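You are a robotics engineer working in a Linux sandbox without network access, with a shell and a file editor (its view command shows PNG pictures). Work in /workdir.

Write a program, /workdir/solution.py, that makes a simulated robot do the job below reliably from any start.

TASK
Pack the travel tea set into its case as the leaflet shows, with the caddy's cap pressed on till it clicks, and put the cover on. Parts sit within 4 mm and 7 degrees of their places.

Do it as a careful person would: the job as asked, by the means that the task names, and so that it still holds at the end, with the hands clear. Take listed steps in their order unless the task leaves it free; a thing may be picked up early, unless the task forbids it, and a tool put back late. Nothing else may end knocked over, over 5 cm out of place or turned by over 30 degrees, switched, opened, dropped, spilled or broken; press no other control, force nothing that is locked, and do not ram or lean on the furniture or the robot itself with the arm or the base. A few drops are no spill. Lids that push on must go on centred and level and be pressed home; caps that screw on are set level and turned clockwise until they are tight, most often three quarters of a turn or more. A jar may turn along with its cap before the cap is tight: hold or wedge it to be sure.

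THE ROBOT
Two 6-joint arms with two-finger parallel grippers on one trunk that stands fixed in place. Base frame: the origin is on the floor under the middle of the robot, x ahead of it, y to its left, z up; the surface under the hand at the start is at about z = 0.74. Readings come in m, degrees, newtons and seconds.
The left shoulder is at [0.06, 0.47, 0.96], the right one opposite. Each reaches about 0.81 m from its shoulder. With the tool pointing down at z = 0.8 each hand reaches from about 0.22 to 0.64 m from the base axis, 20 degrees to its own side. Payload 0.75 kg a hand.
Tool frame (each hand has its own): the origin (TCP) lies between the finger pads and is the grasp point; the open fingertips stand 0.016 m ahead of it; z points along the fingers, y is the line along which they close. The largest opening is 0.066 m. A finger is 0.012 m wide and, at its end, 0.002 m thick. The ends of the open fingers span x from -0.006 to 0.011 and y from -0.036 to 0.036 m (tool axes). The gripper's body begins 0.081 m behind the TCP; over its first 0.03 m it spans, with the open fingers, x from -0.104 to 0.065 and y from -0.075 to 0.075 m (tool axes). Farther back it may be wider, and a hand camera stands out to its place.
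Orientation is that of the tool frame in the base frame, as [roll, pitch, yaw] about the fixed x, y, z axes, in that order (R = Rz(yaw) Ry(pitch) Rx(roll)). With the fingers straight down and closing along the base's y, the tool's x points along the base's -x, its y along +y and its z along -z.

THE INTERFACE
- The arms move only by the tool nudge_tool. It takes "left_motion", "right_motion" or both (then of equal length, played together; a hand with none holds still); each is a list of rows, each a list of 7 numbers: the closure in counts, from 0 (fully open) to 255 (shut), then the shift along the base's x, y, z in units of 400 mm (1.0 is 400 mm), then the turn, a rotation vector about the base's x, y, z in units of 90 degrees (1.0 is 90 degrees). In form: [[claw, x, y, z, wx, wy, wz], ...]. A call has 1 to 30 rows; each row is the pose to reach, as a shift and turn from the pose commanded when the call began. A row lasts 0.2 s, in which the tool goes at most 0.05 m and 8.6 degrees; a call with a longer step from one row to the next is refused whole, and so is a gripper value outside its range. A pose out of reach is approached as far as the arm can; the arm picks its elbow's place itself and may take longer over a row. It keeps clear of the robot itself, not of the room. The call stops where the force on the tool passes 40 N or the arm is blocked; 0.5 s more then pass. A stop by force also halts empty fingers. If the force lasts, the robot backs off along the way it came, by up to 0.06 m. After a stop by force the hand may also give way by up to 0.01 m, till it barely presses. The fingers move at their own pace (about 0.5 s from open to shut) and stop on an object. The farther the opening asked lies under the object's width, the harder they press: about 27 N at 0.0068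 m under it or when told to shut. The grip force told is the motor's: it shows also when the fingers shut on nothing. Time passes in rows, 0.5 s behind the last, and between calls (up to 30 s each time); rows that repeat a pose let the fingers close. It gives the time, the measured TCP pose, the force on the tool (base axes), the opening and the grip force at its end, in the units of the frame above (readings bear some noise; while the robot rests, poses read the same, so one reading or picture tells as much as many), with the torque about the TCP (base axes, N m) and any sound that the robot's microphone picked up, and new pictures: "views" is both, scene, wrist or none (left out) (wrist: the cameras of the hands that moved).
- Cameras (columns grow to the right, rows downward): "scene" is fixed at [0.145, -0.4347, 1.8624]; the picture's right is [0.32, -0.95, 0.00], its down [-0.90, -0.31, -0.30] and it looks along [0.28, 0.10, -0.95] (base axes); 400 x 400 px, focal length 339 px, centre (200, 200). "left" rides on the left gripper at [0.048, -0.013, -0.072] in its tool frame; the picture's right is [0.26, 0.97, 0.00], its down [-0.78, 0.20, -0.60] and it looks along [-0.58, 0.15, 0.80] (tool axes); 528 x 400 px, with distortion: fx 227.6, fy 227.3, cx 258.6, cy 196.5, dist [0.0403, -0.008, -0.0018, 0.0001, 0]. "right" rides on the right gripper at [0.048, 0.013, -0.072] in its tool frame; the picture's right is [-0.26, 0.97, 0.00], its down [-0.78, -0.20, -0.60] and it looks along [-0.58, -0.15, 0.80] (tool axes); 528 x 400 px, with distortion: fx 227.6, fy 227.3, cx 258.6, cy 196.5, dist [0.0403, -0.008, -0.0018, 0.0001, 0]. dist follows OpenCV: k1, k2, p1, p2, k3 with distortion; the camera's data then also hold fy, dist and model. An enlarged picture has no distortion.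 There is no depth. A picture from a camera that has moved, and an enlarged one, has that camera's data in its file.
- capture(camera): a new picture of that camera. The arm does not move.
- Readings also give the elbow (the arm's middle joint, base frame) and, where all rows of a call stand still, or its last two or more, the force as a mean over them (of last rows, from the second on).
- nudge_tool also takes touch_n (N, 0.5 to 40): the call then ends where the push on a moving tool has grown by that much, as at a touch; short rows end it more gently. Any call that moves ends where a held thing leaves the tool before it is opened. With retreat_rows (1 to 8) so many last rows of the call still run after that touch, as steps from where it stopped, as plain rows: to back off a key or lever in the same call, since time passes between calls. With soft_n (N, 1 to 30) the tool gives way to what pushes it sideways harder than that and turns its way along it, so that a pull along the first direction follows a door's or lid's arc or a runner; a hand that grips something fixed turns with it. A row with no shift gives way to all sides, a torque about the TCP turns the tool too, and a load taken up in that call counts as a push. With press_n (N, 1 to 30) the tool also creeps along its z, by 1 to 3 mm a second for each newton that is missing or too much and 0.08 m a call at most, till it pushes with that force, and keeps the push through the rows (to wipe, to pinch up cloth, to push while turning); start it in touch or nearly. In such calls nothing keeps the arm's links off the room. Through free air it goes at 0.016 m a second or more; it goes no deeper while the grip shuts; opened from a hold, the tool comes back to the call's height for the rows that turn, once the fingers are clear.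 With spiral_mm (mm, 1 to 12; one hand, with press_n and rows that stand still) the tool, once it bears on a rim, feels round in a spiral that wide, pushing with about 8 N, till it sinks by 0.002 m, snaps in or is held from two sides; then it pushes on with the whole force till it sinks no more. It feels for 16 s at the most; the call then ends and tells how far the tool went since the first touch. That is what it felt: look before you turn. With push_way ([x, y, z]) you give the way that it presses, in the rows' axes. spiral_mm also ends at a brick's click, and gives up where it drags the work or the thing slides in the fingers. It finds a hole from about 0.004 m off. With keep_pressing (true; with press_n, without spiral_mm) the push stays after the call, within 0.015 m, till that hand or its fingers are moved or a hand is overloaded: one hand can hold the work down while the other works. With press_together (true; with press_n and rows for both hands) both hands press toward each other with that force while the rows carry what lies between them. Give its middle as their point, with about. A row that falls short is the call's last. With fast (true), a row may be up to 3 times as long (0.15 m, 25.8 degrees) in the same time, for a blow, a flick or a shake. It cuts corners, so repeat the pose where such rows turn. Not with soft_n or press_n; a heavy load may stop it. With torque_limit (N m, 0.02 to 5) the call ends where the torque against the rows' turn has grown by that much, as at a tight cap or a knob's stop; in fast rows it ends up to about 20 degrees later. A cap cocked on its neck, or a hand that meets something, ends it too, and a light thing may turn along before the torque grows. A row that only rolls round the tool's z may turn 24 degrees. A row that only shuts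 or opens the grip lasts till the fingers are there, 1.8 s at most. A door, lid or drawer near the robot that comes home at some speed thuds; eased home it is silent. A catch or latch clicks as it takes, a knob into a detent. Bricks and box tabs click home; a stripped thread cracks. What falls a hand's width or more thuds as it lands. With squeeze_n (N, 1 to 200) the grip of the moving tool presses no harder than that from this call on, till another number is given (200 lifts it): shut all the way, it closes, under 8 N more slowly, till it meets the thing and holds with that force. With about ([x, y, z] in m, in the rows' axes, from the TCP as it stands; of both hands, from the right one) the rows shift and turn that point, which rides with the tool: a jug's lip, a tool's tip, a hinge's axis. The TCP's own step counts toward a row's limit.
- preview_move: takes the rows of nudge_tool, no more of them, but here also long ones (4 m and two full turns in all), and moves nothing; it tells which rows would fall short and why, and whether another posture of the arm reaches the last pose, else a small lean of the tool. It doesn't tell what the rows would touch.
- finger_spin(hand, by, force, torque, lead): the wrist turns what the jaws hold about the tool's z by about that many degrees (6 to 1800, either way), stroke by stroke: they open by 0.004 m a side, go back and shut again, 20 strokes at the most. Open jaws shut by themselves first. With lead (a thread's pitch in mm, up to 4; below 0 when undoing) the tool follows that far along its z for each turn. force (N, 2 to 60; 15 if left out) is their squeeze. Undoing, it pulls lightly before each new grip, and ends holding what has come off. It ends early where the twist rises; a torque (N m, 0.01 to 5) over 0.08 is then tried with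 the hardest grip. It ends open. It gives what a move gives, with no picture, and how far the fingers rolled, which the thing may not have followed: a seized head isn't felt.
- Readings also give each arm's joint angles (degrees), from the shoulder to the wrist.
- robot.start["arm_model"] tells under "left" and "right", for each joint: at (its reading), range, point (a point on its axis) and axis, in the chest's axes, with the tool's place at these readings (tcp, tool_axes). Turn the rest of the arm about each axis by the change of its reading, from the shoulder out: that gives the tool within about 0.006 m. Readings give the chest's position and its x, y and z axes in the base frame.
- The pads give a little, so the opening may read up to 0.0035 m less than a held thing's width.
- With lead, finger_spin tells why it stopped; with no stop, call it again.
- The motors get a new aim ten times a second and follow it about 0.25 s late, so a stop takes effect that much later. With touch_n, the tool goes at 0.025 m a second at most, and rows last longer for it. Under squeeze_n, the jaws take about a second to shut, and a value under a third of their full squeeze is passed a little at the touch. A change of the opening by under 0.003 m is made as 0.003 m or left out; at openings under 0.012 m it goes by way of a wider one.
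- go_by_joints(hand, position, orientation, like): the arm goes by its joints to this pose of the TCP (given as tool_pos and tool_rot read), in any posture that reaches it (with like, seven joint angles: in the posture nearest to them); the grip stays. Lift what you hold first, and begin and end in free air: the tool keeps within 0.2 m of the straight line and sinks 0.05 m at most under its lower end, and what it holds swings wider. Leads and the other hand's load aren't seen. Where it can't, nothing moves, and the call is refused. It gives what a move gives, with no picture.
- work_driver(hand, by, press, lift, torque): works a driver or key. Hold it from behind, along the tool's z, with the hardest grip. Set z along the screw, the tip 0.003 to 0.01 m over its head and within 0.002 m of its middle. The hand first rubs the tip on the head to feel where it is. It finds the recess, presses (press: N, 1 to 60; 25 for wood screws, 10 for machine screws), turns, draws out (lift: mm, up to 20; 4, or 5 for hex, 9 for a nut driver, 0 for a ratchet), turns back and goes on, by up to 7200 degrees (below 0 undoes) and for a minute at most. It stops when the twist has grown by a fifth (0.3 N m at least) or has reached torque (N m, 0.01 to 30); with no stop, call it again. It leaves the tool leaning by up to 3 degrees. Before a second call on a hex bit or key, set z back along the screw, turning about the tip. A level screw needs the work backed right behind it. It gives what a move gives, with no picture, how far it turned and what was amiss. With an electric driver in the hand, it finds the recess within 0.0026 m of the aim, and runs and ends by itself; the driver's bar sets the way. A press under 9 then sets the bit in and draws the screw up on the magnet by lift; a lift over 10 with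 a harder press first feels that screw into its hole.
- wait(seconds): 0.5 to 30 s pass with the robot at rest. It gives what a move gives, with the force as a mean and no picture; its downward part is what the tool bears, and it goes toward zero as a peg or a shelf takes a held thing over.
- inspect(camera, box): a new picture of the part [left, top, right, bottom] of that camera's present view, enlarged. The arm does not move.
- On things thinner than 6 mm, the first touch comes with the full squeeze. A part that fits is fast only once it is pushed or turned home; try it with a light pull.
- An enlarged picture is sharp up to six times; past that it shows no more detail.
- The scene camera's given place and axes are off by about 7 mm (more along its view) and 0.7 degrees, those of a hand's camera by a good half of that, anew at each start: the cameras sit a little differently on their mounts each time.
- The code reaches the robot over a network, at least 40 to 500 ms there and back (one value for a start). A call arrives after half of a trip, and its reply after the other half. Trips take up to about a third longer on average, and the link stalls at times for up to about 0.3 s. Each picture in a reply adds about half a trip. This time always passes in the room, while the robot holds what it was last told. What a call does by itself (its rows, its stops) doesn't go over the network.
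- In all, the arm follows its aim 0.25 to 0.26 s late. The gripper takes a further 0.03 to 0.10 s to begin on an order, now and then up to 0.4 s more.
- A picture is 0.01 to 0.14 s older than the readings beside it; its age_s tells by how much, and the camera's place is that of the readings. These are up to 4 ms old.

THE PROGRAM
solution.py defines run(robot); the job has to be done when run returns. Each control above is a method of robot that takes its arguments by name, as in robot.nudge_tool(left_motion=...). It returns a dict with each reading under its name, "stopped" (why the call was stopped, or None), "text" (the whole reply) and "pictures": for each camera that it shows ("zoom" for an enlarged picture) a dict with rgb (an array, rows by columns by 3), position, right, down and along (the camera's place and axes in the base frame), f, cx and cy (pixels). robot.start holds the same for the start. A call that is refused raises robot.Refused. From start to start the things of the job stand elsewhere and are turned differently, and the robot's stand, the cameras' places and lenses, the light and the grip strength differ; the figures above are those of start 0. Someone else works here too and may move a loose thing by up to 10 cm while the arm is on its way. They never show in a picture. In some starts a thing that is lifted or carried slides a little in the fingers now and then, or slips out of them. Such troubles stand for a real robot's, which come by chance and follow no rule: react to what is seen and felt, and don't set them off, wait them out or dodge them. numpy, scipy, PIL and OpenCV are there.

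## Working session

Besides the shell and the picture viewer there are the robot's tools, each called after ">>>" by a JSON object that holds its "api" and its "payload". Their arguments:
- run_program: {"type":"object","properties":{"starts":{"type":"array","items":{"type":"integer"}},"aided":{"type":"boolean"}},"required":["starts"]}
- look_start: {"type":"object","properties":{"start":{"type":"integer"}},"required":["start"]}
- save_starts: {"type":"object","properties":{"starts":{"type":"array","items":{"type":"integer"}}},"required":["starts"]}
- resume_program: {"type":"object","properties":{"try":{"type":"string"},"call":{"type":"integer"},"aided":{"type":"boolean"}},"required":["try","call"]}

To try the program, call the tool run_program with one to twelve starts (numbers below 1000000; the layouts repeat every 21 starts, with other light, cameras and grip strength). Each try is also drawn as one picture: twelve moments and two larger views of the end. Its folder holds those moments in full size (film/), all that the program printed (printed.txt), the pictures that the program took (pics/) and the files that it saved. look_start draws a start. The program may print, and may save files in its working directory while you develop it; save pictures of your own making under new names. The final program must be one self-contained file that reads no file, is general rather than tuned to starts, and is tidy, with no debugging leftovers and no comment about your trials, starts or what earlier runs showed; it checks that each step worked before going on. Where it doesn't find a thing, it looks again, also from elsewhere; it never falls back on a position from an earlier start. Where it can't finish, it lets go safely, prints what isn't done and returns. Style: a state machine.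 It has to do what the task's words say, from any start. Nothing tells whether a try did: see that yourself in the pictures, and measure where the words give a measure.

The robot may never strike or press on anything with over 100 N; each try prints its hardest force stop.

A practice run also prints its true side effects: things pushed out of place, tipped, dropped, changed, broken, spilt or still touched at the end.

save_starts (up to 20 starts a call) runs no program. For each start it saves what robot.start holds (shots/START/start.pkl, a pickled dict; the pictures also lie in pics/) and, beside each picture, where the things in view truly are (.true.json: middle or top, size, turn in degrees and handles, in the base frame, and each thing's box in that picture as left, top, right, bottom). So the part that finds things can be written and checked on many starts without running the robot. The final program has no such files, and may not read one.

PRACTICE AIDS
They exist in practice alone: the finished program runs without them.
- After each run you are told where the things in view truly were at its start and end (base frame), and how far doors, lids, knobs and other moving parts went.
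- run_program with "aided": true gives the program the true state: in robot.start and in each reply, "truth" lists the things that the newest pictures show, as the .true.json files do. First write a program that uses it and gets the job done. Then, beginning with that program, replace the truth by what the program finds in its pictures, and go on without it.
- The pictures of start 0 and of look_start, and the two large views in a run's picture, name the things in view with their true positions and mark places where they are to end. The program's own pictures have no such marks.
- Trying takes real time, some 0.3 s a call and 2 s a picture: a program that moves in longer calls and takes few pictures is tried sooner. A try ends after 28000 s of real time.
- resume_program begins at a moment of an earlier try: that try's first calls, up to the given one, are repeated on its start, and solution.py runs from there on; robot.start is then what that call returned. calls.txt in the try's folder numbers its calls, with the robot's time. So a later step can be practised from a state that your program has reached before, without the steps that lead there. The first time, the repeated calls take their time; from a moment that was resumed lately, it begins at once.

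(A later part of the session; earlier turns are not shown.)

```bash
cd /workdir && cat src/c_view.py src/d_map.py
```

```text
# ---------------------------------------------------------------- pictures and edge fitting

GAMMA, CLOSE_BY = 2.2, 0.15


def camera_pose(picture):
    u, _, v = np.linalg.svd(np.stack([picture["right"], picture["down"], picture["along"]], 1))
    return pose(u @ v, picture["position"])


def read(image, uv):
    if uv.ndim == 2:
        return read(image, uv[None])[0]
    uv = uv.astype(np.float32)
    return cv2.remap(image, uv[..., 0], uv[..., 1], cv2.INTER_LINEAR)


class Shot:
    """A hand camera's picture, with the joint readings and the opening that go with it."""

    def __init__(self, arm, picture):
        self.arm, self.fingers, self.play, self.cached = arm, fingers(arm.width), np.zeros(6), (None, None)
        self.q = joints(arm.given_base, camera_pose(picture) @ inv(arm.given_mount))
        self.focal = np.float32([picture["f"], picture["fy"]])
        self.centre = np.float32([picture["cx"], picture["cy"]]) - 0.5
        self.distortion = np.float32(picture["dist"])
        self.light = cv2.GaussianBlur(picture["rgb"].astype(np.float32) ** GAMMA, (0, 0), 0.7)
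        self.colour, self.paints = np.log(self.light ** (1 / GAMMA) + 12) @ TINTS, {}
        self.open = np.zeros(self.light.shape[:2], np.uint8)
        self.open[2:-2, 2:-2] = 255

    @property
    def tool(self):
        q = self.q + self.arm.offset + self.play
        key = q.tobytes() + self.arm.base.tobytes()
        if key != self.cached[0]:
            self.cached = key, chain(self.arm.base, q)[0]
        return self.cached[1]

    @property
    def camera(self):
        return self.tool @ self.arm.mount

    def mask(self, shape, T):
        """Leave out the pixels that a shape hides, and return them."""
        mask = np.zeros_like(self.open)
        for piece in shape.pieces:
            hull = cv2.convexHull(self.pixels(apply(inv(self.camera) @ T, piece.points)).astype(np.float32))
            cv2.fillConvexPoly(mask, np.round(hull).astype(np.int32), 255)
        self.open[cv2.dilate(mask, np.ones((7, 7))) > 0] = 0
        return mask

    def mask_fingers(self):
        """Leave out the fingers, and take their grey as the colour reference."""
        inside = self.colour[cv2.erode(self.mask(self.fingers, self.tool), np.ones((9, 9))) > 0]
        self.colour -= np.median(inside[inside[:, 0] <= np.percentile(inside[:, 0], 75)], axis=0)

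    def painted(self, paints):
        """A picture of how well each pixel fits any of some paints (0 to 255)."""
        for name in set(paints) - set(self.paints):
            off = np.square((self.colour - PAINTS[name][:3]) / PAINTS[name][3:]) @ np.float32([1, 1, 1]) / 7
            self.paints[name] = (255 / (1 + off * off * off)).astype(np.uint8)
        return functools.reduce(np.maximum, (self.paints[name] for name in paints))

    def pixels(self, P):
        """Pixel places of points given in the camera's frame."""
        depth = np.maximum(P[..., 2], MM)
        x, y = np.clip(P[..., 0] / depth, -9, 9), np.clip(P[..., 1] / depth, -9, 9)
        k1, k2, p1, p2, k3 = self.distortion
        r = np.minimum(x * x + y * y, 3.0)
        gain = 1 + r * (k1 + r * (k2 + r * k3)) + 2 * p1 * y + 2 * p2 * x
        return np.stack([x * gain + p2 * r, y * gain + p1 * r], -1) * self.focal + self.centre

    def shows(self, points):
        """Which points of the room lie in the open part of the picture."""
        uv = self.pixels(apply(inv(self.camera), points)).round().astype(int)
        return self.open[np.clip(uv[..., 1], 0, len(self.open) - 1), np.clip(uv[..., 0], 0, len(self.open[0]) - 1)] > 0

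    def samples(self, shape, T, others):
        """A shape's visible drawn edges, and its silhouettes where they keep clear of those."""
        camera, fallen = self.camera, lean(T) > 35 * DEG
        seen, eye = inv(camera) @ T, apply(inv(T), camera[:3, 3])
        parts = [lip(shape.fine, eye) if fallen or norm(eye - shape.middle) < CLOSE_BY else shape.edges]
        for piece, count, low, high in shape.outlines:
            P, tangents = piece.outline(eye, count)
            parts.append(np.c_[P, tangents, np.zeros(count)][fallen | (P[:, 2] > low * MM) & (P[:, 2] < high * MM)])
        rows = np.concatenate(parts)
        some = np.flatnonzero(self.shows(apply(T, rows[:, :3])))
        some = some[~hidden(camera[:3, 3], apply(T, rows[some, :3]), [Body("", shape.walls, T)], -0.6 * MM)]
        P, drawn = apply(seen, rows[some, :3]), some < len(parts[0])
        uv = self.pixels(P)
        apart = norm(uv[:, None] - uv[drawn], axis=2).min(1, initial=np.inf)
        rows = rows[some[drawn | (apart > 3 + 0.4 / np.maximum(P[:, 2], 0.05))]]
        return rows[~hidden(camera[:3, 3], apply(T, rows[:, :3]), others, 1.5 * MM)]

    def edges(self, shape, T, others):
        """A shape's visible edge samples: pixel, normal, band half width, and slope by pose."""
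        inside = [Body(body.name, body.shape, T @ body.T) for body in shape.contents]
        rows = self.samples(shape, T, [*others, *inside])
        for body, placed in zip(shape.contents, inside):
            own = self.samples(body.shape, placed.T, [*others, Body("", shape, T), *(set(inside) - {placed})])
            rows = np.r_[rows, np.c_[apply(body.T, own[:, :3]), own[:, 3:6] @ body.T[:3, :3].T, own[:, 6]]]
        T = inv(self.camera) @ T
        P = apply(T, rows[:, :3])
        uv = self.pixels(P)
        tangent = unit(self.pixels(P + 1e-4 * rows[:, 3:6] @ T[:3, :3].T) - uv)
        normal = np.stack([tangent[:, 1], -tangent[:, 0]], 1)
        slope = np.stack([((self.pixels(P + 1e-5 * T[:3, k]) - uv) * normal).sum(1) / 1e-5 for k in range(3)], 1)
        return uv, normal, rows[:, 6] * norm(slope, axis=1), np.c_[slope, np.cross(rows[:, :3], slope)]

    def response(self, uv, normal, band, offsets):
        """How much like an edge, or like a bright band, the picture is along each normal."""
        tangent = normal[:, None, ::-1] * [-1, 1]
        at = uv[:, None] + offsets[:, None] * normal[:, None]

        def colours(by):
            there = at + by[:, None, None] * normal[:, None]
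            return sum(read(self.light, there + k * tangent) for k in (-1, 0, 1)) / 3

        reach = np.where(band > 0, band * 1.3 + 1.2, 1.0)
        before, after = colours(-reach), colours(reach)
        level = GAMMA * ((before + after).mean(1, keepdims=True) / 2 + 16 ** GAMMA)
        strength = norm((after - before) / level, axis=2)
        strength[(band[:, None] < 0) & ((after - before).sum(2) > 0)] *= 0.2
        if (band > 0).any():
            middle = (colours(-0.4 * band) + colours(0.4 * band)) / 2
            rise, fall = (np.maximum((middle - side) / level @ np.float32([0.3, 0.45, 0.75]), 0) for side in (before, after))
            strength = np.where(band[:, None] > 0, np.minimum(rise, fall) + 0.3 * np.sqrt(rise * fall), strength)
        sides = reach[:, None, None] * normal[:, None]
        return strength * (read(self.open, at - sides) > 250) * (read(self.open, at + sides) > 250)


def hidden(eye, P, bodies, margin):
    """Which points lie behind any of the bodies, grown by a margin, as seen from an eye."""
    result = np.zeros(len(P), bool)
    far = norm(P - eye, axis=1)
    rays = (P - eye) / far[:, None]
    for body in bodies:
        middle = body.middle - eye
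        nearest = rays @ middle
        half = np.sqrt(np.maximum((body.shape.size + 3 * MM) ** 2 - (middle @ middle - nearest ** 2), 0))
        end = np.minimum(nearest + half, far - (MM if margin < 0 else 5 * MM))
        some = np.flatnonzero((half > 0) & (end > nearest - half) & ~result)
        if len(some):
            at = end[some, None] - np.linspace(0, 1, 16) ** 1.7 * (end - nearest + half)[some, None]
            result[some] = body.gap(eye + rays[some, None] * at[..., None]).min(1) < margin
    return result


class Fit:
    """A shape's pose from the edges in some shots, searched within sigma of a start pose.

    sigma is in the shape's own axes, or in those of a pivot. information is the weight of the
    result and support the share of edges that agree with it.
    """

    DRAWS = np.random.default_rng(0).normal(size=(600, 6)) * np.linspace(0, 1.3, 600)[:, None] ** 0.5

    def __init__(self, shots, shape, start, sigma, others=(), pivot=None):
        self.T, self.information, self.support, self.count = start, np.zeros((6, 6)), 0.0, 0
        self.root = frame_twists(start if pivot is None else pivot, start) * sigma
        for search in (2.2, 0.7, 0.0, 0.0):
            seen = [(shot, shot.edges(shape, self.T, others)) for shot in shots]
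            seen = [(shot, edges) for shot, edges in seen if len(edges[0]) > 7]
            self.count = sum(len(edges[0]) for _, edges in seen)
            if self.count < 12:
                self.support = 0.0
                return
            J = np.concatenate([edges[3] for _, edges in seen])
            width = np.clip(search * np.percentile(norm(J @ self.root, axis=1), 80), 3.0, 30.0)
            offsets = np.arange(-np.ceil(width) - 1, np.ceil(width) + 1.1, 0.5)
            strength = np.concatenate([shot.response(*edges[:3], offsets) for shot, edges in seen]).astype(np.float32)
            starts = self._search(strength, offsets, J, self.root * search / 2.2) if width > 3.0 else []
            results = self._refine(strength, offsets, J, log6(inv(start) @ self.T), [np.zeros(6), *starts])
            _, x, self.information, self.support = max(results, key=lambda result: result[0])
            self.T = self.T @ exp6(x)

    @property
    def merit(self):
        """The support, marked down where it rests on few samples."""
        return self.support * self.count / (self.count + 12)

    def _search(self, strength, offsets, J, root):
        """A few small pose changes that lay many samples on edges, by random search."""
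        slopes, every, centres = 2 * (J @ root).T, np.arange(len(J)), np.zeros((1, 6))
        for scale in (1.0, 0.45, 0.2):
            merit = cv2.GaussianBlur(strength / (strength + 0.15), (0, 1), sigmaX=max(1.0, 0.33 * offsets[-1] * scale))
            trials = np.resize(centres, self.DRAWS.shape) + scale * self.DRAWS
            moves = trials @ slopes
            index = np.clip(np.round(moves - 2 * offsets[0]).astype(int), 0, len(offsets) - 1)
            score, chosen = merit[every, index].mean(1) - 0.001 * (trials ** 2).sum(1), []
            for _ in range(5):
                chosen.append(score.argmax())
                score[np.abs(moves - moves[chosen[-1]]).mean(1) < 0.3 * offsets[-1] * scale ** 0.5] = -np.inf
            centres = trials[chosen]
        return centres @ root.T

    def _refine(self, strength, offsets, J, strayed, starts):
        """Robust least squares on the nearest strong edge of each sample. For each start it gives
        the result's merit, the pose change, its information and its support."""
        a, b, c = strength[:, :-2], strength[:, 1:-1], strength[:, 2:]
        peak = np.where((b >= a) & (b > c) & (b > 0.04) & (a > 0) & (c > 0), b / (b + 0.15), 0.0)
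        place = offsets[1:-1] + 0.25 * np.clip((a - c) / np.minimum(a - 2 * b + c, -1e-6), -1, 1)
        stiffness, every = inv(self.root @ self.root.T), np.arange(len(J))
        blur = np.hypot(0.9, 0.3 * MM * norm(J[:, :3], axis=1))[:, None]
        place, J = place / blur, J / blur
        for x in starts:
            for tolerance in np.geomspace(max(1.5, offsets[-1] / 8), 1.2, 5):
                miss = place - (J @ x)[:, None]
                best = (peak ** 2 * np.exp(-0.5 * (miss / (1.5 * tolerance)) ** 2)).argmax(1)
                miss, found = miss[every, best], peak[every, best]
                weight = min(1.0, 60 / len(J)) / 0.5 ** 2 * found / (1 + (miss / tolerance) ** 2) ** 2
                information = J.T @ (J * weight[:, None])
                x = x + np.linalg.solve(information + stiffness, J.T @ (weight * miss) - stiffness @ (strayed + x))
            support = float(np.mean(np.minimum(found / 0.4, 1) * np.exp(-0.5 * miss ** 2)))
            yield support - 0.002 * (strayed + x) @ stiffness @ (strayed + x), x, information, support


def agreement(shots, patch, poses, others, unseen):
    """For each pose, the share of a patch's visible points that show its paint, or unseen if none shows."""
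    points, normals, paints, poses = np.float32(patch[0]), np.float32(patch[1]), patch[2], np.float32(poses)
    P, N = apply(poses, points), normals @ np.swapaxes(poses[:, :3, :3], 1, 2)
    middles, size = P.mean(1), norm(points - points.mean(0), axis=1).max()
    agreed, seen = np.zeros((2, len(poses)))
    for shot in shots:
        camera = shot.camera.astype(np.float32)
        C = (middles - camera[:3, 3]) @ camera[:3, :3]
        some = np.flatnonzero((np.abs(C[:, :2]) < C[:, 2:] * [1.2, 0.9] + 1.5 * size).all(1))
        if len(some):
            rays = P[some] - camera[:3, 3]
            far = np.einsum("ijk,ijk->ij", rays, rays)
            facing = -np.einsum("ijk,ijk->ij", rays, N[some]) / np.sqrt(far)
            uv = shot.pixels((rays.reshape(-1, 3) @ camera[:3, :3]).reshape(rays.shape))
            weight = (read(shot.open, uv) > 250) * np.clip(3 * facing - 0.3, 0, 1) / (0.3 + far / 0.09)
            if others and weight.any():
                weight[weight > 0] *= ~hidden(camera[:3, 3], P[some][weight > 0], others, 1.5 * MM)
            agreed[some] += (weight * read(shot.painted(paints), uv)).mean(1) / 255
            seen[some] += weight.mean(1)
    return (agreed + 0.08 * unseen) / (seen + 0.08)


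def likeness(shots, patches, poses, others=()):
    """For each pose, how well the colours in the shots agree with some patches (0 to 1).
    Of many poses, only the better ones are tried on the later patches."""
    score, left = np.ones(len(poses)), np.arange(len(poses))
    for later, patch in enumerate(patches):
        left = left[np.argsort(-score[left])[:max(300, len(left) // 5)]] if later else left
        for chunk in np.array_split(left, len(left) // 8000 + 1):
            score[chunk] *= agreement(shots, patch, poses[chunk], others, 0.45 if later else 0.25) + 0.05
    result = np.zeros(len(poses))
    result[left] = score[left] ** (1 / len(patches)) - 0.05
    return result


# ---------------------------------------------------------------- the map and the arms' calibration

JOINT_DOUBT = np.array([1.5, 0.7, 0.7, 3.5, 2.0, 2.0]) * DEG
MOUNT_DOUBT = spread(3.5, 0.45, rise=6.0)
BASE_DOUBT = np.array([5 * MM, 3 * MM, 2.5 * MM, 0.25 * DEG, 0.25 * DEG, 0.25 * DEG])
PLAY_DOUBT = np.array([0.05, 0.07, 0.08, 0.15, 0.15, 0.15]) * DEG
MODEL_DOUBT = spread(0.25, 0.15)


def sighting(shot, body, fit):
    """What a fit tells: a body's pose (or, for None, the hand's own) in the camera's frame, and its weight."""
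    information = inv(inv(fit.information + 1e-3 * np.eye(6)) + np.diag(MODEL_DOUBT ** 2))
    return shot, body, inv(shot.camera) @ fit.T, information


class Map:
    """A filter over the arms' joint offsets, camera mounts and bases, and the bodies' poses.
    Each of these is a key (owner, attribute) with six numbers of doubt."""

    def __init__(self, arms):
        self.mean, self.doubt = {}, np.zeros((0, 0))
        for arm in arms:
            for part, sigma in (("offset", JOINT_DOUBT), ("mount", MOUNT_DOUBT), ("base", BASE_DOUBT)):
                self.assume(arm, sigma, part)

    def assume(self, owner, sigma, part="T"):
        """Forget what was known of a key, and take its present value to be right within sigma."""
        self.mean[owner, part] = getattr(owner, part)
        self.doubt = np.pad(self.doubt, (0, 6 * len(self.mean) - len(self.doubt)))
        slot = 6 * list(self.mean).index((owner, part)) + np.arange(6)
        self.doubt[slot], self.doubt[:, slot] = 0.0, 0.0
        self.doubt[slot, slot] = sigma ** 2

    def loosen(self, body, sigma):
        """Allow for a body having moved by about sigma."""
        slot = 6 * list(self.mean).index((body, "T")) + np.arange(6)
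        self.doubt[slot, slot] += sigma ** 2

    def solve(self, sightings, keep=False):
        """Robust least squares over some sightings. Only with keep do they count from now on."""
        shots = list(dict.fromkeys(entry[0] for entry in sightings))
        mean = {**self.mean, **{(shot, "play"): np.zeros(6) for shot in shots}}
        slot = {key: 6 * i + np.arange(6) for i, key in enumerate(mean)}
        prior = block_diag(inv(self.doubt), *[np.diag(PLAY_DOUBT ** -2.0)] * len(shots))
        for _ in range(3):
            strayed = [log6(inv(value) @ getattr(*key)) if value.ndim == 2 else getattr(*key) - value
                       for key, value in mean.items()]
            H, g = prior.copy(), prior @ np.concatenate(strayed)
            chains = {shot: chain(shot.arm.base, shot.q + shot.arm.offset + shot.play) for shot in shots}
            for shot, body, seen, information in sightings:
                arm, (tool, axes, points) = shot.arm, chains[shot]
                camera, T = tool @ arm.mount, tool if body is None else body.T
                J = {(arm, "mount"): -frame_twists(camera, T)}
                if body is not None:
                    J[arm, "offset"] = J[shot, "play"] = -twists(axes, points, T)
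                    J[arm, "base"], J[body, "T"] = -frame_twists(arm.base, T), np.eye(6)
                index, J = np.concatenate([slot[key] for key in J]), np.hstack(list(J.values()))
                error = log6(inv(camera @ seen) @ T)
                weight = information / np.sqrt(1 + error @ information @ error / 12)
                H[np.ix_(index, index)] += J.T @ weight @ J
                g[index] += J.T @ weight @ error
            for key, step in zip(mean, -np.linalg.solve(H, g).reshape(-1, 6)):
                value = getattr(*key)
                setattr(*key, value @ exp6(step) if value.ndim == 2 else value + step)
        if keep:
            self.mean = {key: getattr(*key) for key in self.mean}
            self.doubt = inv(H)[:len(self.doubt), :len(self.doubt)]
```

```bash
cd /workdir && cat src/f_find.py
```

```text
# ---------------------------------------------------------------- finding and tracking things

TABLE = 0.74
WORKTOP = ((0.24, 0.76), (-0.45, 0.46))
AREAS = {"case": ((0.3, 0.7), (-0.5, 0.2)), "board": ((0.35, 0.65), (-0.15, 0.42)), "cover": ((0.3, 0.7), (-0.85, -0.25)),
         "basket": ((0.46, 0.66), (0.15, 0.75)), "leaflet": ((0.68, 0.9), (-0.5, 0.1))}
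SHAPES = {"case": CASE, "board": BOARD, "cover": COVER, "basket": BASKET, "leaflet": LEAFLET, **PARTS}
ROLLS = (0, -20, 20, -42, 42)
STANDING, ASKEW = spread(15, 0.15, 15, rise=0.3), spread(15, 15)


def yaws(step, span=(0, 360)):
    return turn(2, np.arange(*span, step) * DEG)


def lattice(area, step, z, rotations=np.eye(3)[None]):
    """Poses on a grid over ranges of x and y, with each of some rotations."""
    places = np.stack(np.meshgrid(*(np.arange(*span, step) for span in area), [z]), -1).reshape(-1, 1, 3)
    return pose(rotations, places).reshape(-1, 4, 4)


def around(point, reach):
    return [(point[k] - reach, point[k] + reach) for k in (0, 1)]


def peaks(shots, patches, poses, count, apart, others=()):
    """The poses that agree best with the shots' colours and lie well apart, each nudged to its best."""
    score, result = likeness(shots, patches, poses), []
    step = spread(0.12 * apart / MM, 0.0, 4.0, 0.0)
    while len(result) < count and score.max(initial=0) > 0.1:
        T = poses[score.argmax()]
        score[norm(poses[:, :2, 3] - T[:2, 3], axis=1) < apart] = 0
        trials = pose(None, T[:3, 3]) @ exp6(Fit.DRAWS[::8] * step) @ pose(T[:3, :3])
        fine = likeness(shots, patches, trials, others)
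        result.append((fine.max(), trials[fine.argmax()]))
    return sorted(result, key=lambda entry: -entry[0])


def viewers(shots, shape, T, count):
    """Up to so many of the shots that show a shape best."""
    points = apply(T, shape.points[::max(1, len(shape.points) // 40)])
    merit = [shot.shows(points).mean() / norm(shot.camera[:3, 3] - points.mean(0)) for shot in shots]
    return [shots[i] for i in np.argsort(merit)[::-1][:count] if merit[i] > 0.3]


def toppled(shape, R):
    """How a part rests when tipped over by a rotation: its pose over the origin, and its patches."""
    rest = pose(R, np.r_[-(R @ shape.middle)[:2], -(shape.points @ R[2]).min()])
    ring = circle(1.0, 0.0, 20)[:, :3] / MM
    reach = (apply(rest, shape.points) @ ring.T).max(0)[:, None] + 8 * MM
    patches = [(points, normals, (paints[0] + " lit",)) for points, normals, paints in shape.patches[-2::-1]]
    if not shape.round:
        patches = [(points, normals @ R, paints) for points, normals, paints in shape.patches[:-1]]
    return rest, patches + [(apply(inv(rest), reach * ring), unit(ring + 0.3 * UP) @ R, GROUND)]


def end_for_end(shape, T):
    """Where a round thing lies on its side, the poses in which it lies there the other way round."""
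    lying = shape.round and abs(lean(T) - 90 * DEG) < 22 * DEG
    return [T @ pose(turn(0, np.pi), (shape.height + by * MM) * UP) for by in (0, -10, 10) if lying]


def foot(shape, T):
    """The height of the highest point of a shape's foot."""
    return T[2, 3] + norm(T[2, :2] * shape.corners[-1, :2])


def pinched(name, grip):
    """A grip (the tool's pose in a thing's frame) once the fingers have centred and squared the thing."""
    T = inv(grip)
    if not SHAPES[name].round:
        T = pose(turn(2, np.arctan(T[0, 1] / T[1, 1]))) @ T
    return inv(shifted(T, [0.0, -apply(T, apply(grip, TIP * MM * UP) * [1, 0, 1])[1], 0.0]))


def in_hand(shot, name, grip, others):
    """A fit of a held thing, and whether it has slid from a grip: it can only do so between the pads."""
    shape, start = SHAPES[name], shot.tool @ inv(grip)
    pads = shot.tool @ pose(None, (PAD_X * MM, 0.0, 0.012))
    firm = Fit([shot], shape, start, np.r_[1.2 * MM, 0.4 * MM, 1.2 * MM, 1.2 * DEG, 1.5 * DEG, 0.5 * DEG], others, pads)
    best, loose = firm, np.r_[3 * MM, 0.5 * MM, 3 * MM, 3 * DEG, 5 * DEG, 0.5 * DEG]
    for angle, slide in itertools.product((0, -10, 10, -22, 22), (0, 6, 12, 19, 26)):
        if best.support < 0.85 or not (slide or angle):
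            slid = pads @ pose(turn(1, angle * DEG), -slide * MM * pads[2, :3] * [1, 0, 1]) @ inv(pads) @ start
            fit = Fit([shot], shape, slid, loose, others, pads)
            if fit.merit > best.merit and shape.gap(apply(inv(fit.T) @ pads, 5 * MM * UP)) < 2 * MM:
                best = fit
    return (best, True) if best.merit > firm.merit + 0.06 and best.support > 0.7 else (firm, False)


class Scene:
    """The bodies in the room, kept up to date from every picture."""

    def __init__(self, arms):
        self.map, self.shapes, self.bodies, self.packed = Map(arms), dict(SHAPES), {}, {}
        self.lost, self.strays = set(), set()

    def others(self, *names):
        """The bodies whose places are known, but for those named. With the case goes what is in it."""
        gone = self.lost.union(names)
        gone.update(self.packed if "case" in gone else ())
        return [body for name, body in self.bodies.items() if name not in gone]

    def seat(self, name):
        """The pose in which a thing belongs. What nests in the pot has play, and uses it to keep over the pocket."""
        parent, place, _ = SEATS[name]
        T = levelled(self.bodies[parent].T) @ pose(None, np.array(place) * MM)
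        return shifted(T, capped((self.seat("pot") - T)[:3, 3] * [1, 1, 0], 1.3 * MM)) if name in NESTED else T

    def awaited(self, name):
        """Whether a thing has a seat that is ready for it."""
        return name in SEATS and SEATS[name][0] in ("case", *self.packed) and "case" in self.bodies

    def seated(self, name, tries):
        """Whether a thing is down in its seat. It cannot sit too deep, however it may look.
        What has play has to sit near the middle, above all in the first tries; the cover centres itself."""
        body, off = self.bodies[name], inv(self.seat(name)) @ self.bodies[name].T
        miss = body.middle - self.seat("pot" if name in NESTED else name)[:3, 3]
        limit = min(2.4 + 0.2 * tries, 3.8) if name in NESTED else 3.8 if name in PARTS else 9
        return norm(miss[:2]) < limit * MM and foot(body.shape, off) < 3.8 * MM and lean(off) < 6 * DEG

    def pack(self, name):
        """From now on a thing rides with the case, upright and within the play of its seat."""
        body, seat = self.bodies[name], self.seat(name)
        miss = (apply(body.T, body.shape.height * UP) - seat[:3, 3]) * [1, 1, 0]
        T = pose(levelled(body.T)[:3, :3], seat[:3, 3] + capped(miss, (2.4 if name in NESTED else 1.4) * MM))
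        self.packed[name] = inv(levelled(self.bodies["case"].T)) @ T
        self.shapes["case"] = self.bodies["case"].shape = filled(self.packed)
        self.carry_along()

    def level(self, points):
        """The height of the table, the board or the case at some places."""
        level = np.full(points.shape[:-1], TABLE)
        for body in self.others(*PARTS, "cover", "basket", "leaflet"):
            level[body.gap(points * [1, 1, 0] + (TABLE + 4 * MM) * UP) < 0] = TABLE + body.shape.height
        return level

    def flat(self, name, T):
        """The pose in which a thing would stand upright at a pose's place."""
        place = apply(T, SHAPES[name].middle)
        place[2] = self.level(place) if name in PARTS else TABLE
        if self.awaited(name) and norm(place[:2] - self.seat(name)[:2, 3]) < 5 * MM:
            place[2] = self.seat(name)[2, 3]
        return pose(levelled(T)[:3, :3] if SHAPES[name].round else turn(2, heading(T)), place)

    def put(self, name, T, sigma=ASKEW):
        """Take a body to be at a pose, whatever was known of it."""
        body = self.bodies.setdefault(name, Body(name, self.shapes[name], T))
        body.T = T
        self.map.assume(body, sigma)
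        self.lost.discard(name)

    def enter(self, name, T):
        """Put a body flat on the ground if it nearly is so, and else as it is."""
        flat = self.flat(name, T)
        if lean(T) < 6 * DEG and abs(flat[2, 3] - T[2, 3]) < 3.5 * MM:
            self.put(name, flat, STANDING)
        else:
            self.put(name, T)
        self.carry_along()

    def carry_along(self):
        for name, place in self.packed.items():
            self.put(name, self.bodies["case"].T @ place, spread(1.0, 0.3, 5, rise=0.5))

    def sightings(self, shots, sigma, names):
        """Fit the named bodies in each shot, near where they are taken to be."""
        result = []
        for name in names:
            body = self.bodies[name]
            for shot in viewers(shots, body.shape, body.T, 6 if name in PARTS else len(shots)):
                fit = Fit([shot], body.shape, body.T, sigma, self.others(name))
                if fit.support > 0.55 and fit.count > 30:
                    result.append(sighting(shot, body, fit))
        return result

    def find_cameras(self, shots):
        """Find how each camera sits on its hand, from the fingers' edges."""
        found = []
        for shot in shots:
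            fit = max((Fit([shot], shot.fingers, shot.camera @ inv(mount), spread(6, 0.45))
                       for mount in (shot.arm.mount, shot.arm.given_mount)), key=lambda fit: fit.support)
            if fit.support > 0.75:
                fit.information *= 0.2
                found.append(sighting(shot, None, fit))
                self.map.solve(found)
        self.map.solve(found, keep=True)
        for shot in shots:
            shot.mask_fingers()

    def find_landmark(self, shots, name, twin):
        """Find the case or the board while the arms' readings are still some degrees off.
        Its twin is the turn after which it looks much the same."""
        shape, options = SHAPES[name], []
        for _, found in peaks(shots, shape.patches, lattice(AREAS[name], 0.025, TABLE, yaws(12)), 1, 0.08):
            for T in (found, found @ pose(turn(2, twin))):
                fits = []
                near = lattice(around(T[:3, 3], 0.045), 0.013, TABLE, T[:3, :3] @ yaws(6, (-12, 13)))
                for shot in viewers(shots, shape, T, 8):
                    for _, start in peaks([shot], shape.patches, near, 1, 0.05):
                        fit = Fit([shot], shape, Fit([shot], shape, start, spread(8, 3.5, rise=15)).T, spread(4, 2, rise=8))
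                        if fit.support > 0.6 and fit.count > 60:
                            fits.append((shot, fit))
                options.append((sum(fit.count * (fit.support - 0.5) for _, fit in fits), T, fits))
        _, T, fits = max(options, key=lambda option: option[0], default=(0, None, []))
        if fits:
            self.enter(name, T)
        return [sighting(shot, self.bodies[name], fit) for shot, fit in fits]

    def judge(self, shots, name, T):
        """A thing's pose near a guess, with a score from its edges and colours.
        It is taken to stand flat unless a tilted pose fits clearly better."""
        shape, others = self.shapes[name], self.others(name)
        shots, tipped = viewers(shots, shape, T, 5), shape.round and lean(T) > 35 * DEG
        patches = toppled(shape, T[:3, :3])[1] if tipped else shape.patches

        def rated(start, sigma, trust, patches=patches):
            fit = Fit(shots, shape, start, sigma, others)
            merit = trust * fit.support * (fit.support > 0.5) * likeness(shots, patches, fit.T[None], others)[0]
            return merit, fit.support, fit.T

        if not shape.outlines and not len(shape.edges):
            return likeness(shots, patches, T[None], others)[0], T
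        flat = self.flat(name, T)
        options = [] if tipped else [rated(flat, spread(15 if name == "basket" else 5, 0.3, 6, rise=0.7), 1.0)]
        if name == "scoop" and options[0][1] < 0.85:
            for roll in (*ROLLS, 180):
                rest, rolled = toppled(shape, turn(0, roll * DEG))
                options.append(rated(flat @ rest, spread(3, 3, 5, rise=2), 0.9 - abs(roll) / 1500, rolled))
        elif shape.round and (tipped or options[0][1] < 0.8):
            middle = pose(None, shape.middle)
            for draws in Fit.DRAWS.reshape(-1, 4, 6).swapaxes(0, 1):
                trials = T @ middle @ exp6(draws * spread(4, 12, 4)) @ inv(middle)
                options.append(rated(trials[likeness(shots, patches, trials).argmax()], spread(2.5, 6), 0.87))
            options.append(rated(max(options, key=lambda option: option[0])[2], spread(1.5, 4), 0.87))
        return max(options, key=lambda option: option[0])[::2]

    def candidates(self, shots, name, area, tilt):
        """Likely poses of a thing within an area, standing or tipped over, each with its score."""
        shape, result = self.shapes[name], []
        rest, patches = toppled(shape, turn(0, tilt)) if tilt else (np.eye(4), shape.patches)
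        if name in PARTS:
            rotations = yaws(360) if shape.round and tilt in (0, np.pi) else yaws(20 if shape.round else 12)
            poses, apart = lattice(area, 0.01 if tilt else 0.007, TABLE + 4 * MM, rotations), 0.03
            if name in self.bodies:
                poses[:, 2, 3] = np.maximum(self.level(poses[:, :3, 3]), poses[:, 2, 3])
            for body in self.others(name, "board"):
                poses = poses[body.gap(poses[:, :3, 3] + 10 * MM * UP) > (20 if body.name == "leaflet" else 6) * MM]
        else:
            poses, apart = lattice(area, 0.02, TABLE, yaws(10)), 0.06
        for score, T in peaks(shots, patches, poses @ rest, 8 if tilt else 4, apart, self.others(name)):
            if score > max([0.25] + [entry[0] for entry in result]):
                result += [(*self.judge(shots, name, guess), name) for guess in [T] + end_for_end(shape, T)[:1]]
        return result

    def find(self, shots, names, area):
        """Look for things where they were or belong, and then all over an area, standing and lying."""
        names, found = list(names), []
        self.lost.update(names)
        for name in filter(self.bodies.get, names):
            last = self.bodies[name].T
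            guesses = [last] + ([pose(levelled(last)[:3, :3], self.seat(name)[:3, 3])] if self.awaited(name) else [])
            found += [(*self.judge(shots, name, T), name) for T in guesses]
        for tilts, needed in (((), 0.6), ((0,), 0.42), ((55,), 0.42), ((90, 180), 0.3)):
            found += [entry for name in names for tilt in tilts if SHAPES[name].round or not tilt
                      for entry in self.candidates(shots, name, area, tilt * DEG)]
            for score, T, name in sorted(found, key=lambda entry: -entry[0]):
                middle, rivals = apply(T, SHAPES[name].middle), self.others("board", "case", *self.packed)
                if name in names and score > needed and all(body.gap(middle) > 4 * MM for body in rivals):
                    self.enter(name, T)
                    names.remove(name)

    def survey(self, shots):
        """Calibrate the arms on the case and the board, and find everything else."""
        self.find_cameras(shots)
        self.map.solve(self.find_landmark(shots, "case", np.pi) + self.find_landmark(shots, "board", np.pi / 2))
        if "case" not in self.bodies:
            return
        for sigma in (spread(6, 1.5), spread(3, 1.0)):
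            self.map.solve(self.sightings(shots, sigma, list(self.bodies)))
        for name in ("cover", "basket", "leaflet"):
            self.find(shots, [name], AREAS[name])
        self.find(shots, PARTS, WORKTOP)
        for sigma, keep in ((spread(2.5, 1.5), False), (spread(1.5, 1.0), True)):
            self.map.solve(self.sightings(shots, sigma, [body.name for body in self.others("basket", "leaflet")]), keep)

    def track(self, shot, body, loose):
        """A body's fit in a shot. A loose part may have been nudged or tilted, and the scoop may lie rolled."""
        shape, others, flat = body.shape, self.others(body.name), self.flat(body.name, body.T)
        firm, standing = Fit([shot], shape, body.T, spread(2.0, 0.8), others, shot.tool), spread(2.5, 0.5, 2.5, rise=1.2)
        starts = [(flat, standing)] + [(T, spread(4, 4)) for T in [body.T] + end_for_end(shape, body.T)] if loose else []
        if loose and body.name == "scoop":
            starts += [(flat @ pose(None, (0, aside * MM, 0)), standing) for aside in (-3, 3)]
            starts += [(flat @ toppled(shape, turn(0, roll * DEG))[0], spread(4, 4)) for roll in ROLLS[1:]]
        best = max([firm] + [Fit([shot], shape, T, sigma, others) for T, sigma in starts],
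                   key=lambda fit: fit.merit - 0.03 * (lean(fit.T) > 6.5 * DEG) + 0.02 * (fit is firm))
        if best.support > 0.7 and norm(best.T[:3, 2] - body.T[:3, 2]) > 6.5 * DEG:
            self.enter(body.name, best.T)
        return best

    def shown(self, shot, name, T):
        """How well a thing's own colours show at a pose."""
        shape = self.shapes[name]
        patches = toppled(shape, T[:3, :3])[1] if shape.round and lean(T) > 35 * DEG else shape.patches
        return likeness([shot], patches[:-1], T[None], self.others(name))[0]

    def observe(self, shot, held, focus):
        """Bring the map and the arm's calibration up to date with a shot, and return the fits made.
        The body in focus may have been nudged; any other that plainly is not where it should be is lost."""
        seen, fits, self.strays = [], {}, set()
        for body in self.others("basket", "leaflet", held, *(set(self.packed) - {focus})):
            if norm(body.middle - shot.camera[:3, 3]) < 0.3 + body.shape.size:
                fit = self.track(shot, body, body.name == focus and focus in PARTS and focus not in self.packed)
                if fit.count <= 30:
                    continue
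                if fit.support < 0.5 or (fit.support < 0.8 and body.name in PARTS and self.shown(shot, body.name, fit.T) < 0.17):
                    self.strays.add(body.name)
                elif fit.support > 0.58 + 3 / fit.count:
                    seen.append(sighting(shot, body, fit))
                    fits[body.name] = fit
        for _, body, there, information in seen:
            error = log6(inv(shot.camera @ there) @ body.T)
            if error @ inv(inv(information) + np.diag(spread(1.5, 2.0) ** 2)) @ error > 9:
                self.map.loosen(body, spread(5, 0.0, 3, rise=0.0))
            elif body.name == focus:
                self.map.loosen(body, spread(1.0, 0.0, 0.4, rise=0.0))
        self.map.solve(seen, keep=True)
        shot.arm.play = shot.play
        if focus in self.packed and focus in fits:
            self.pack(focus)
        self.carry_along()
        for name in self.strays.difference(("case", "board"), self.packed):
            if self.shown(shot, name, self.bodies[name].T) < 0.2:
                self.lost.add(name)
        return fits
```

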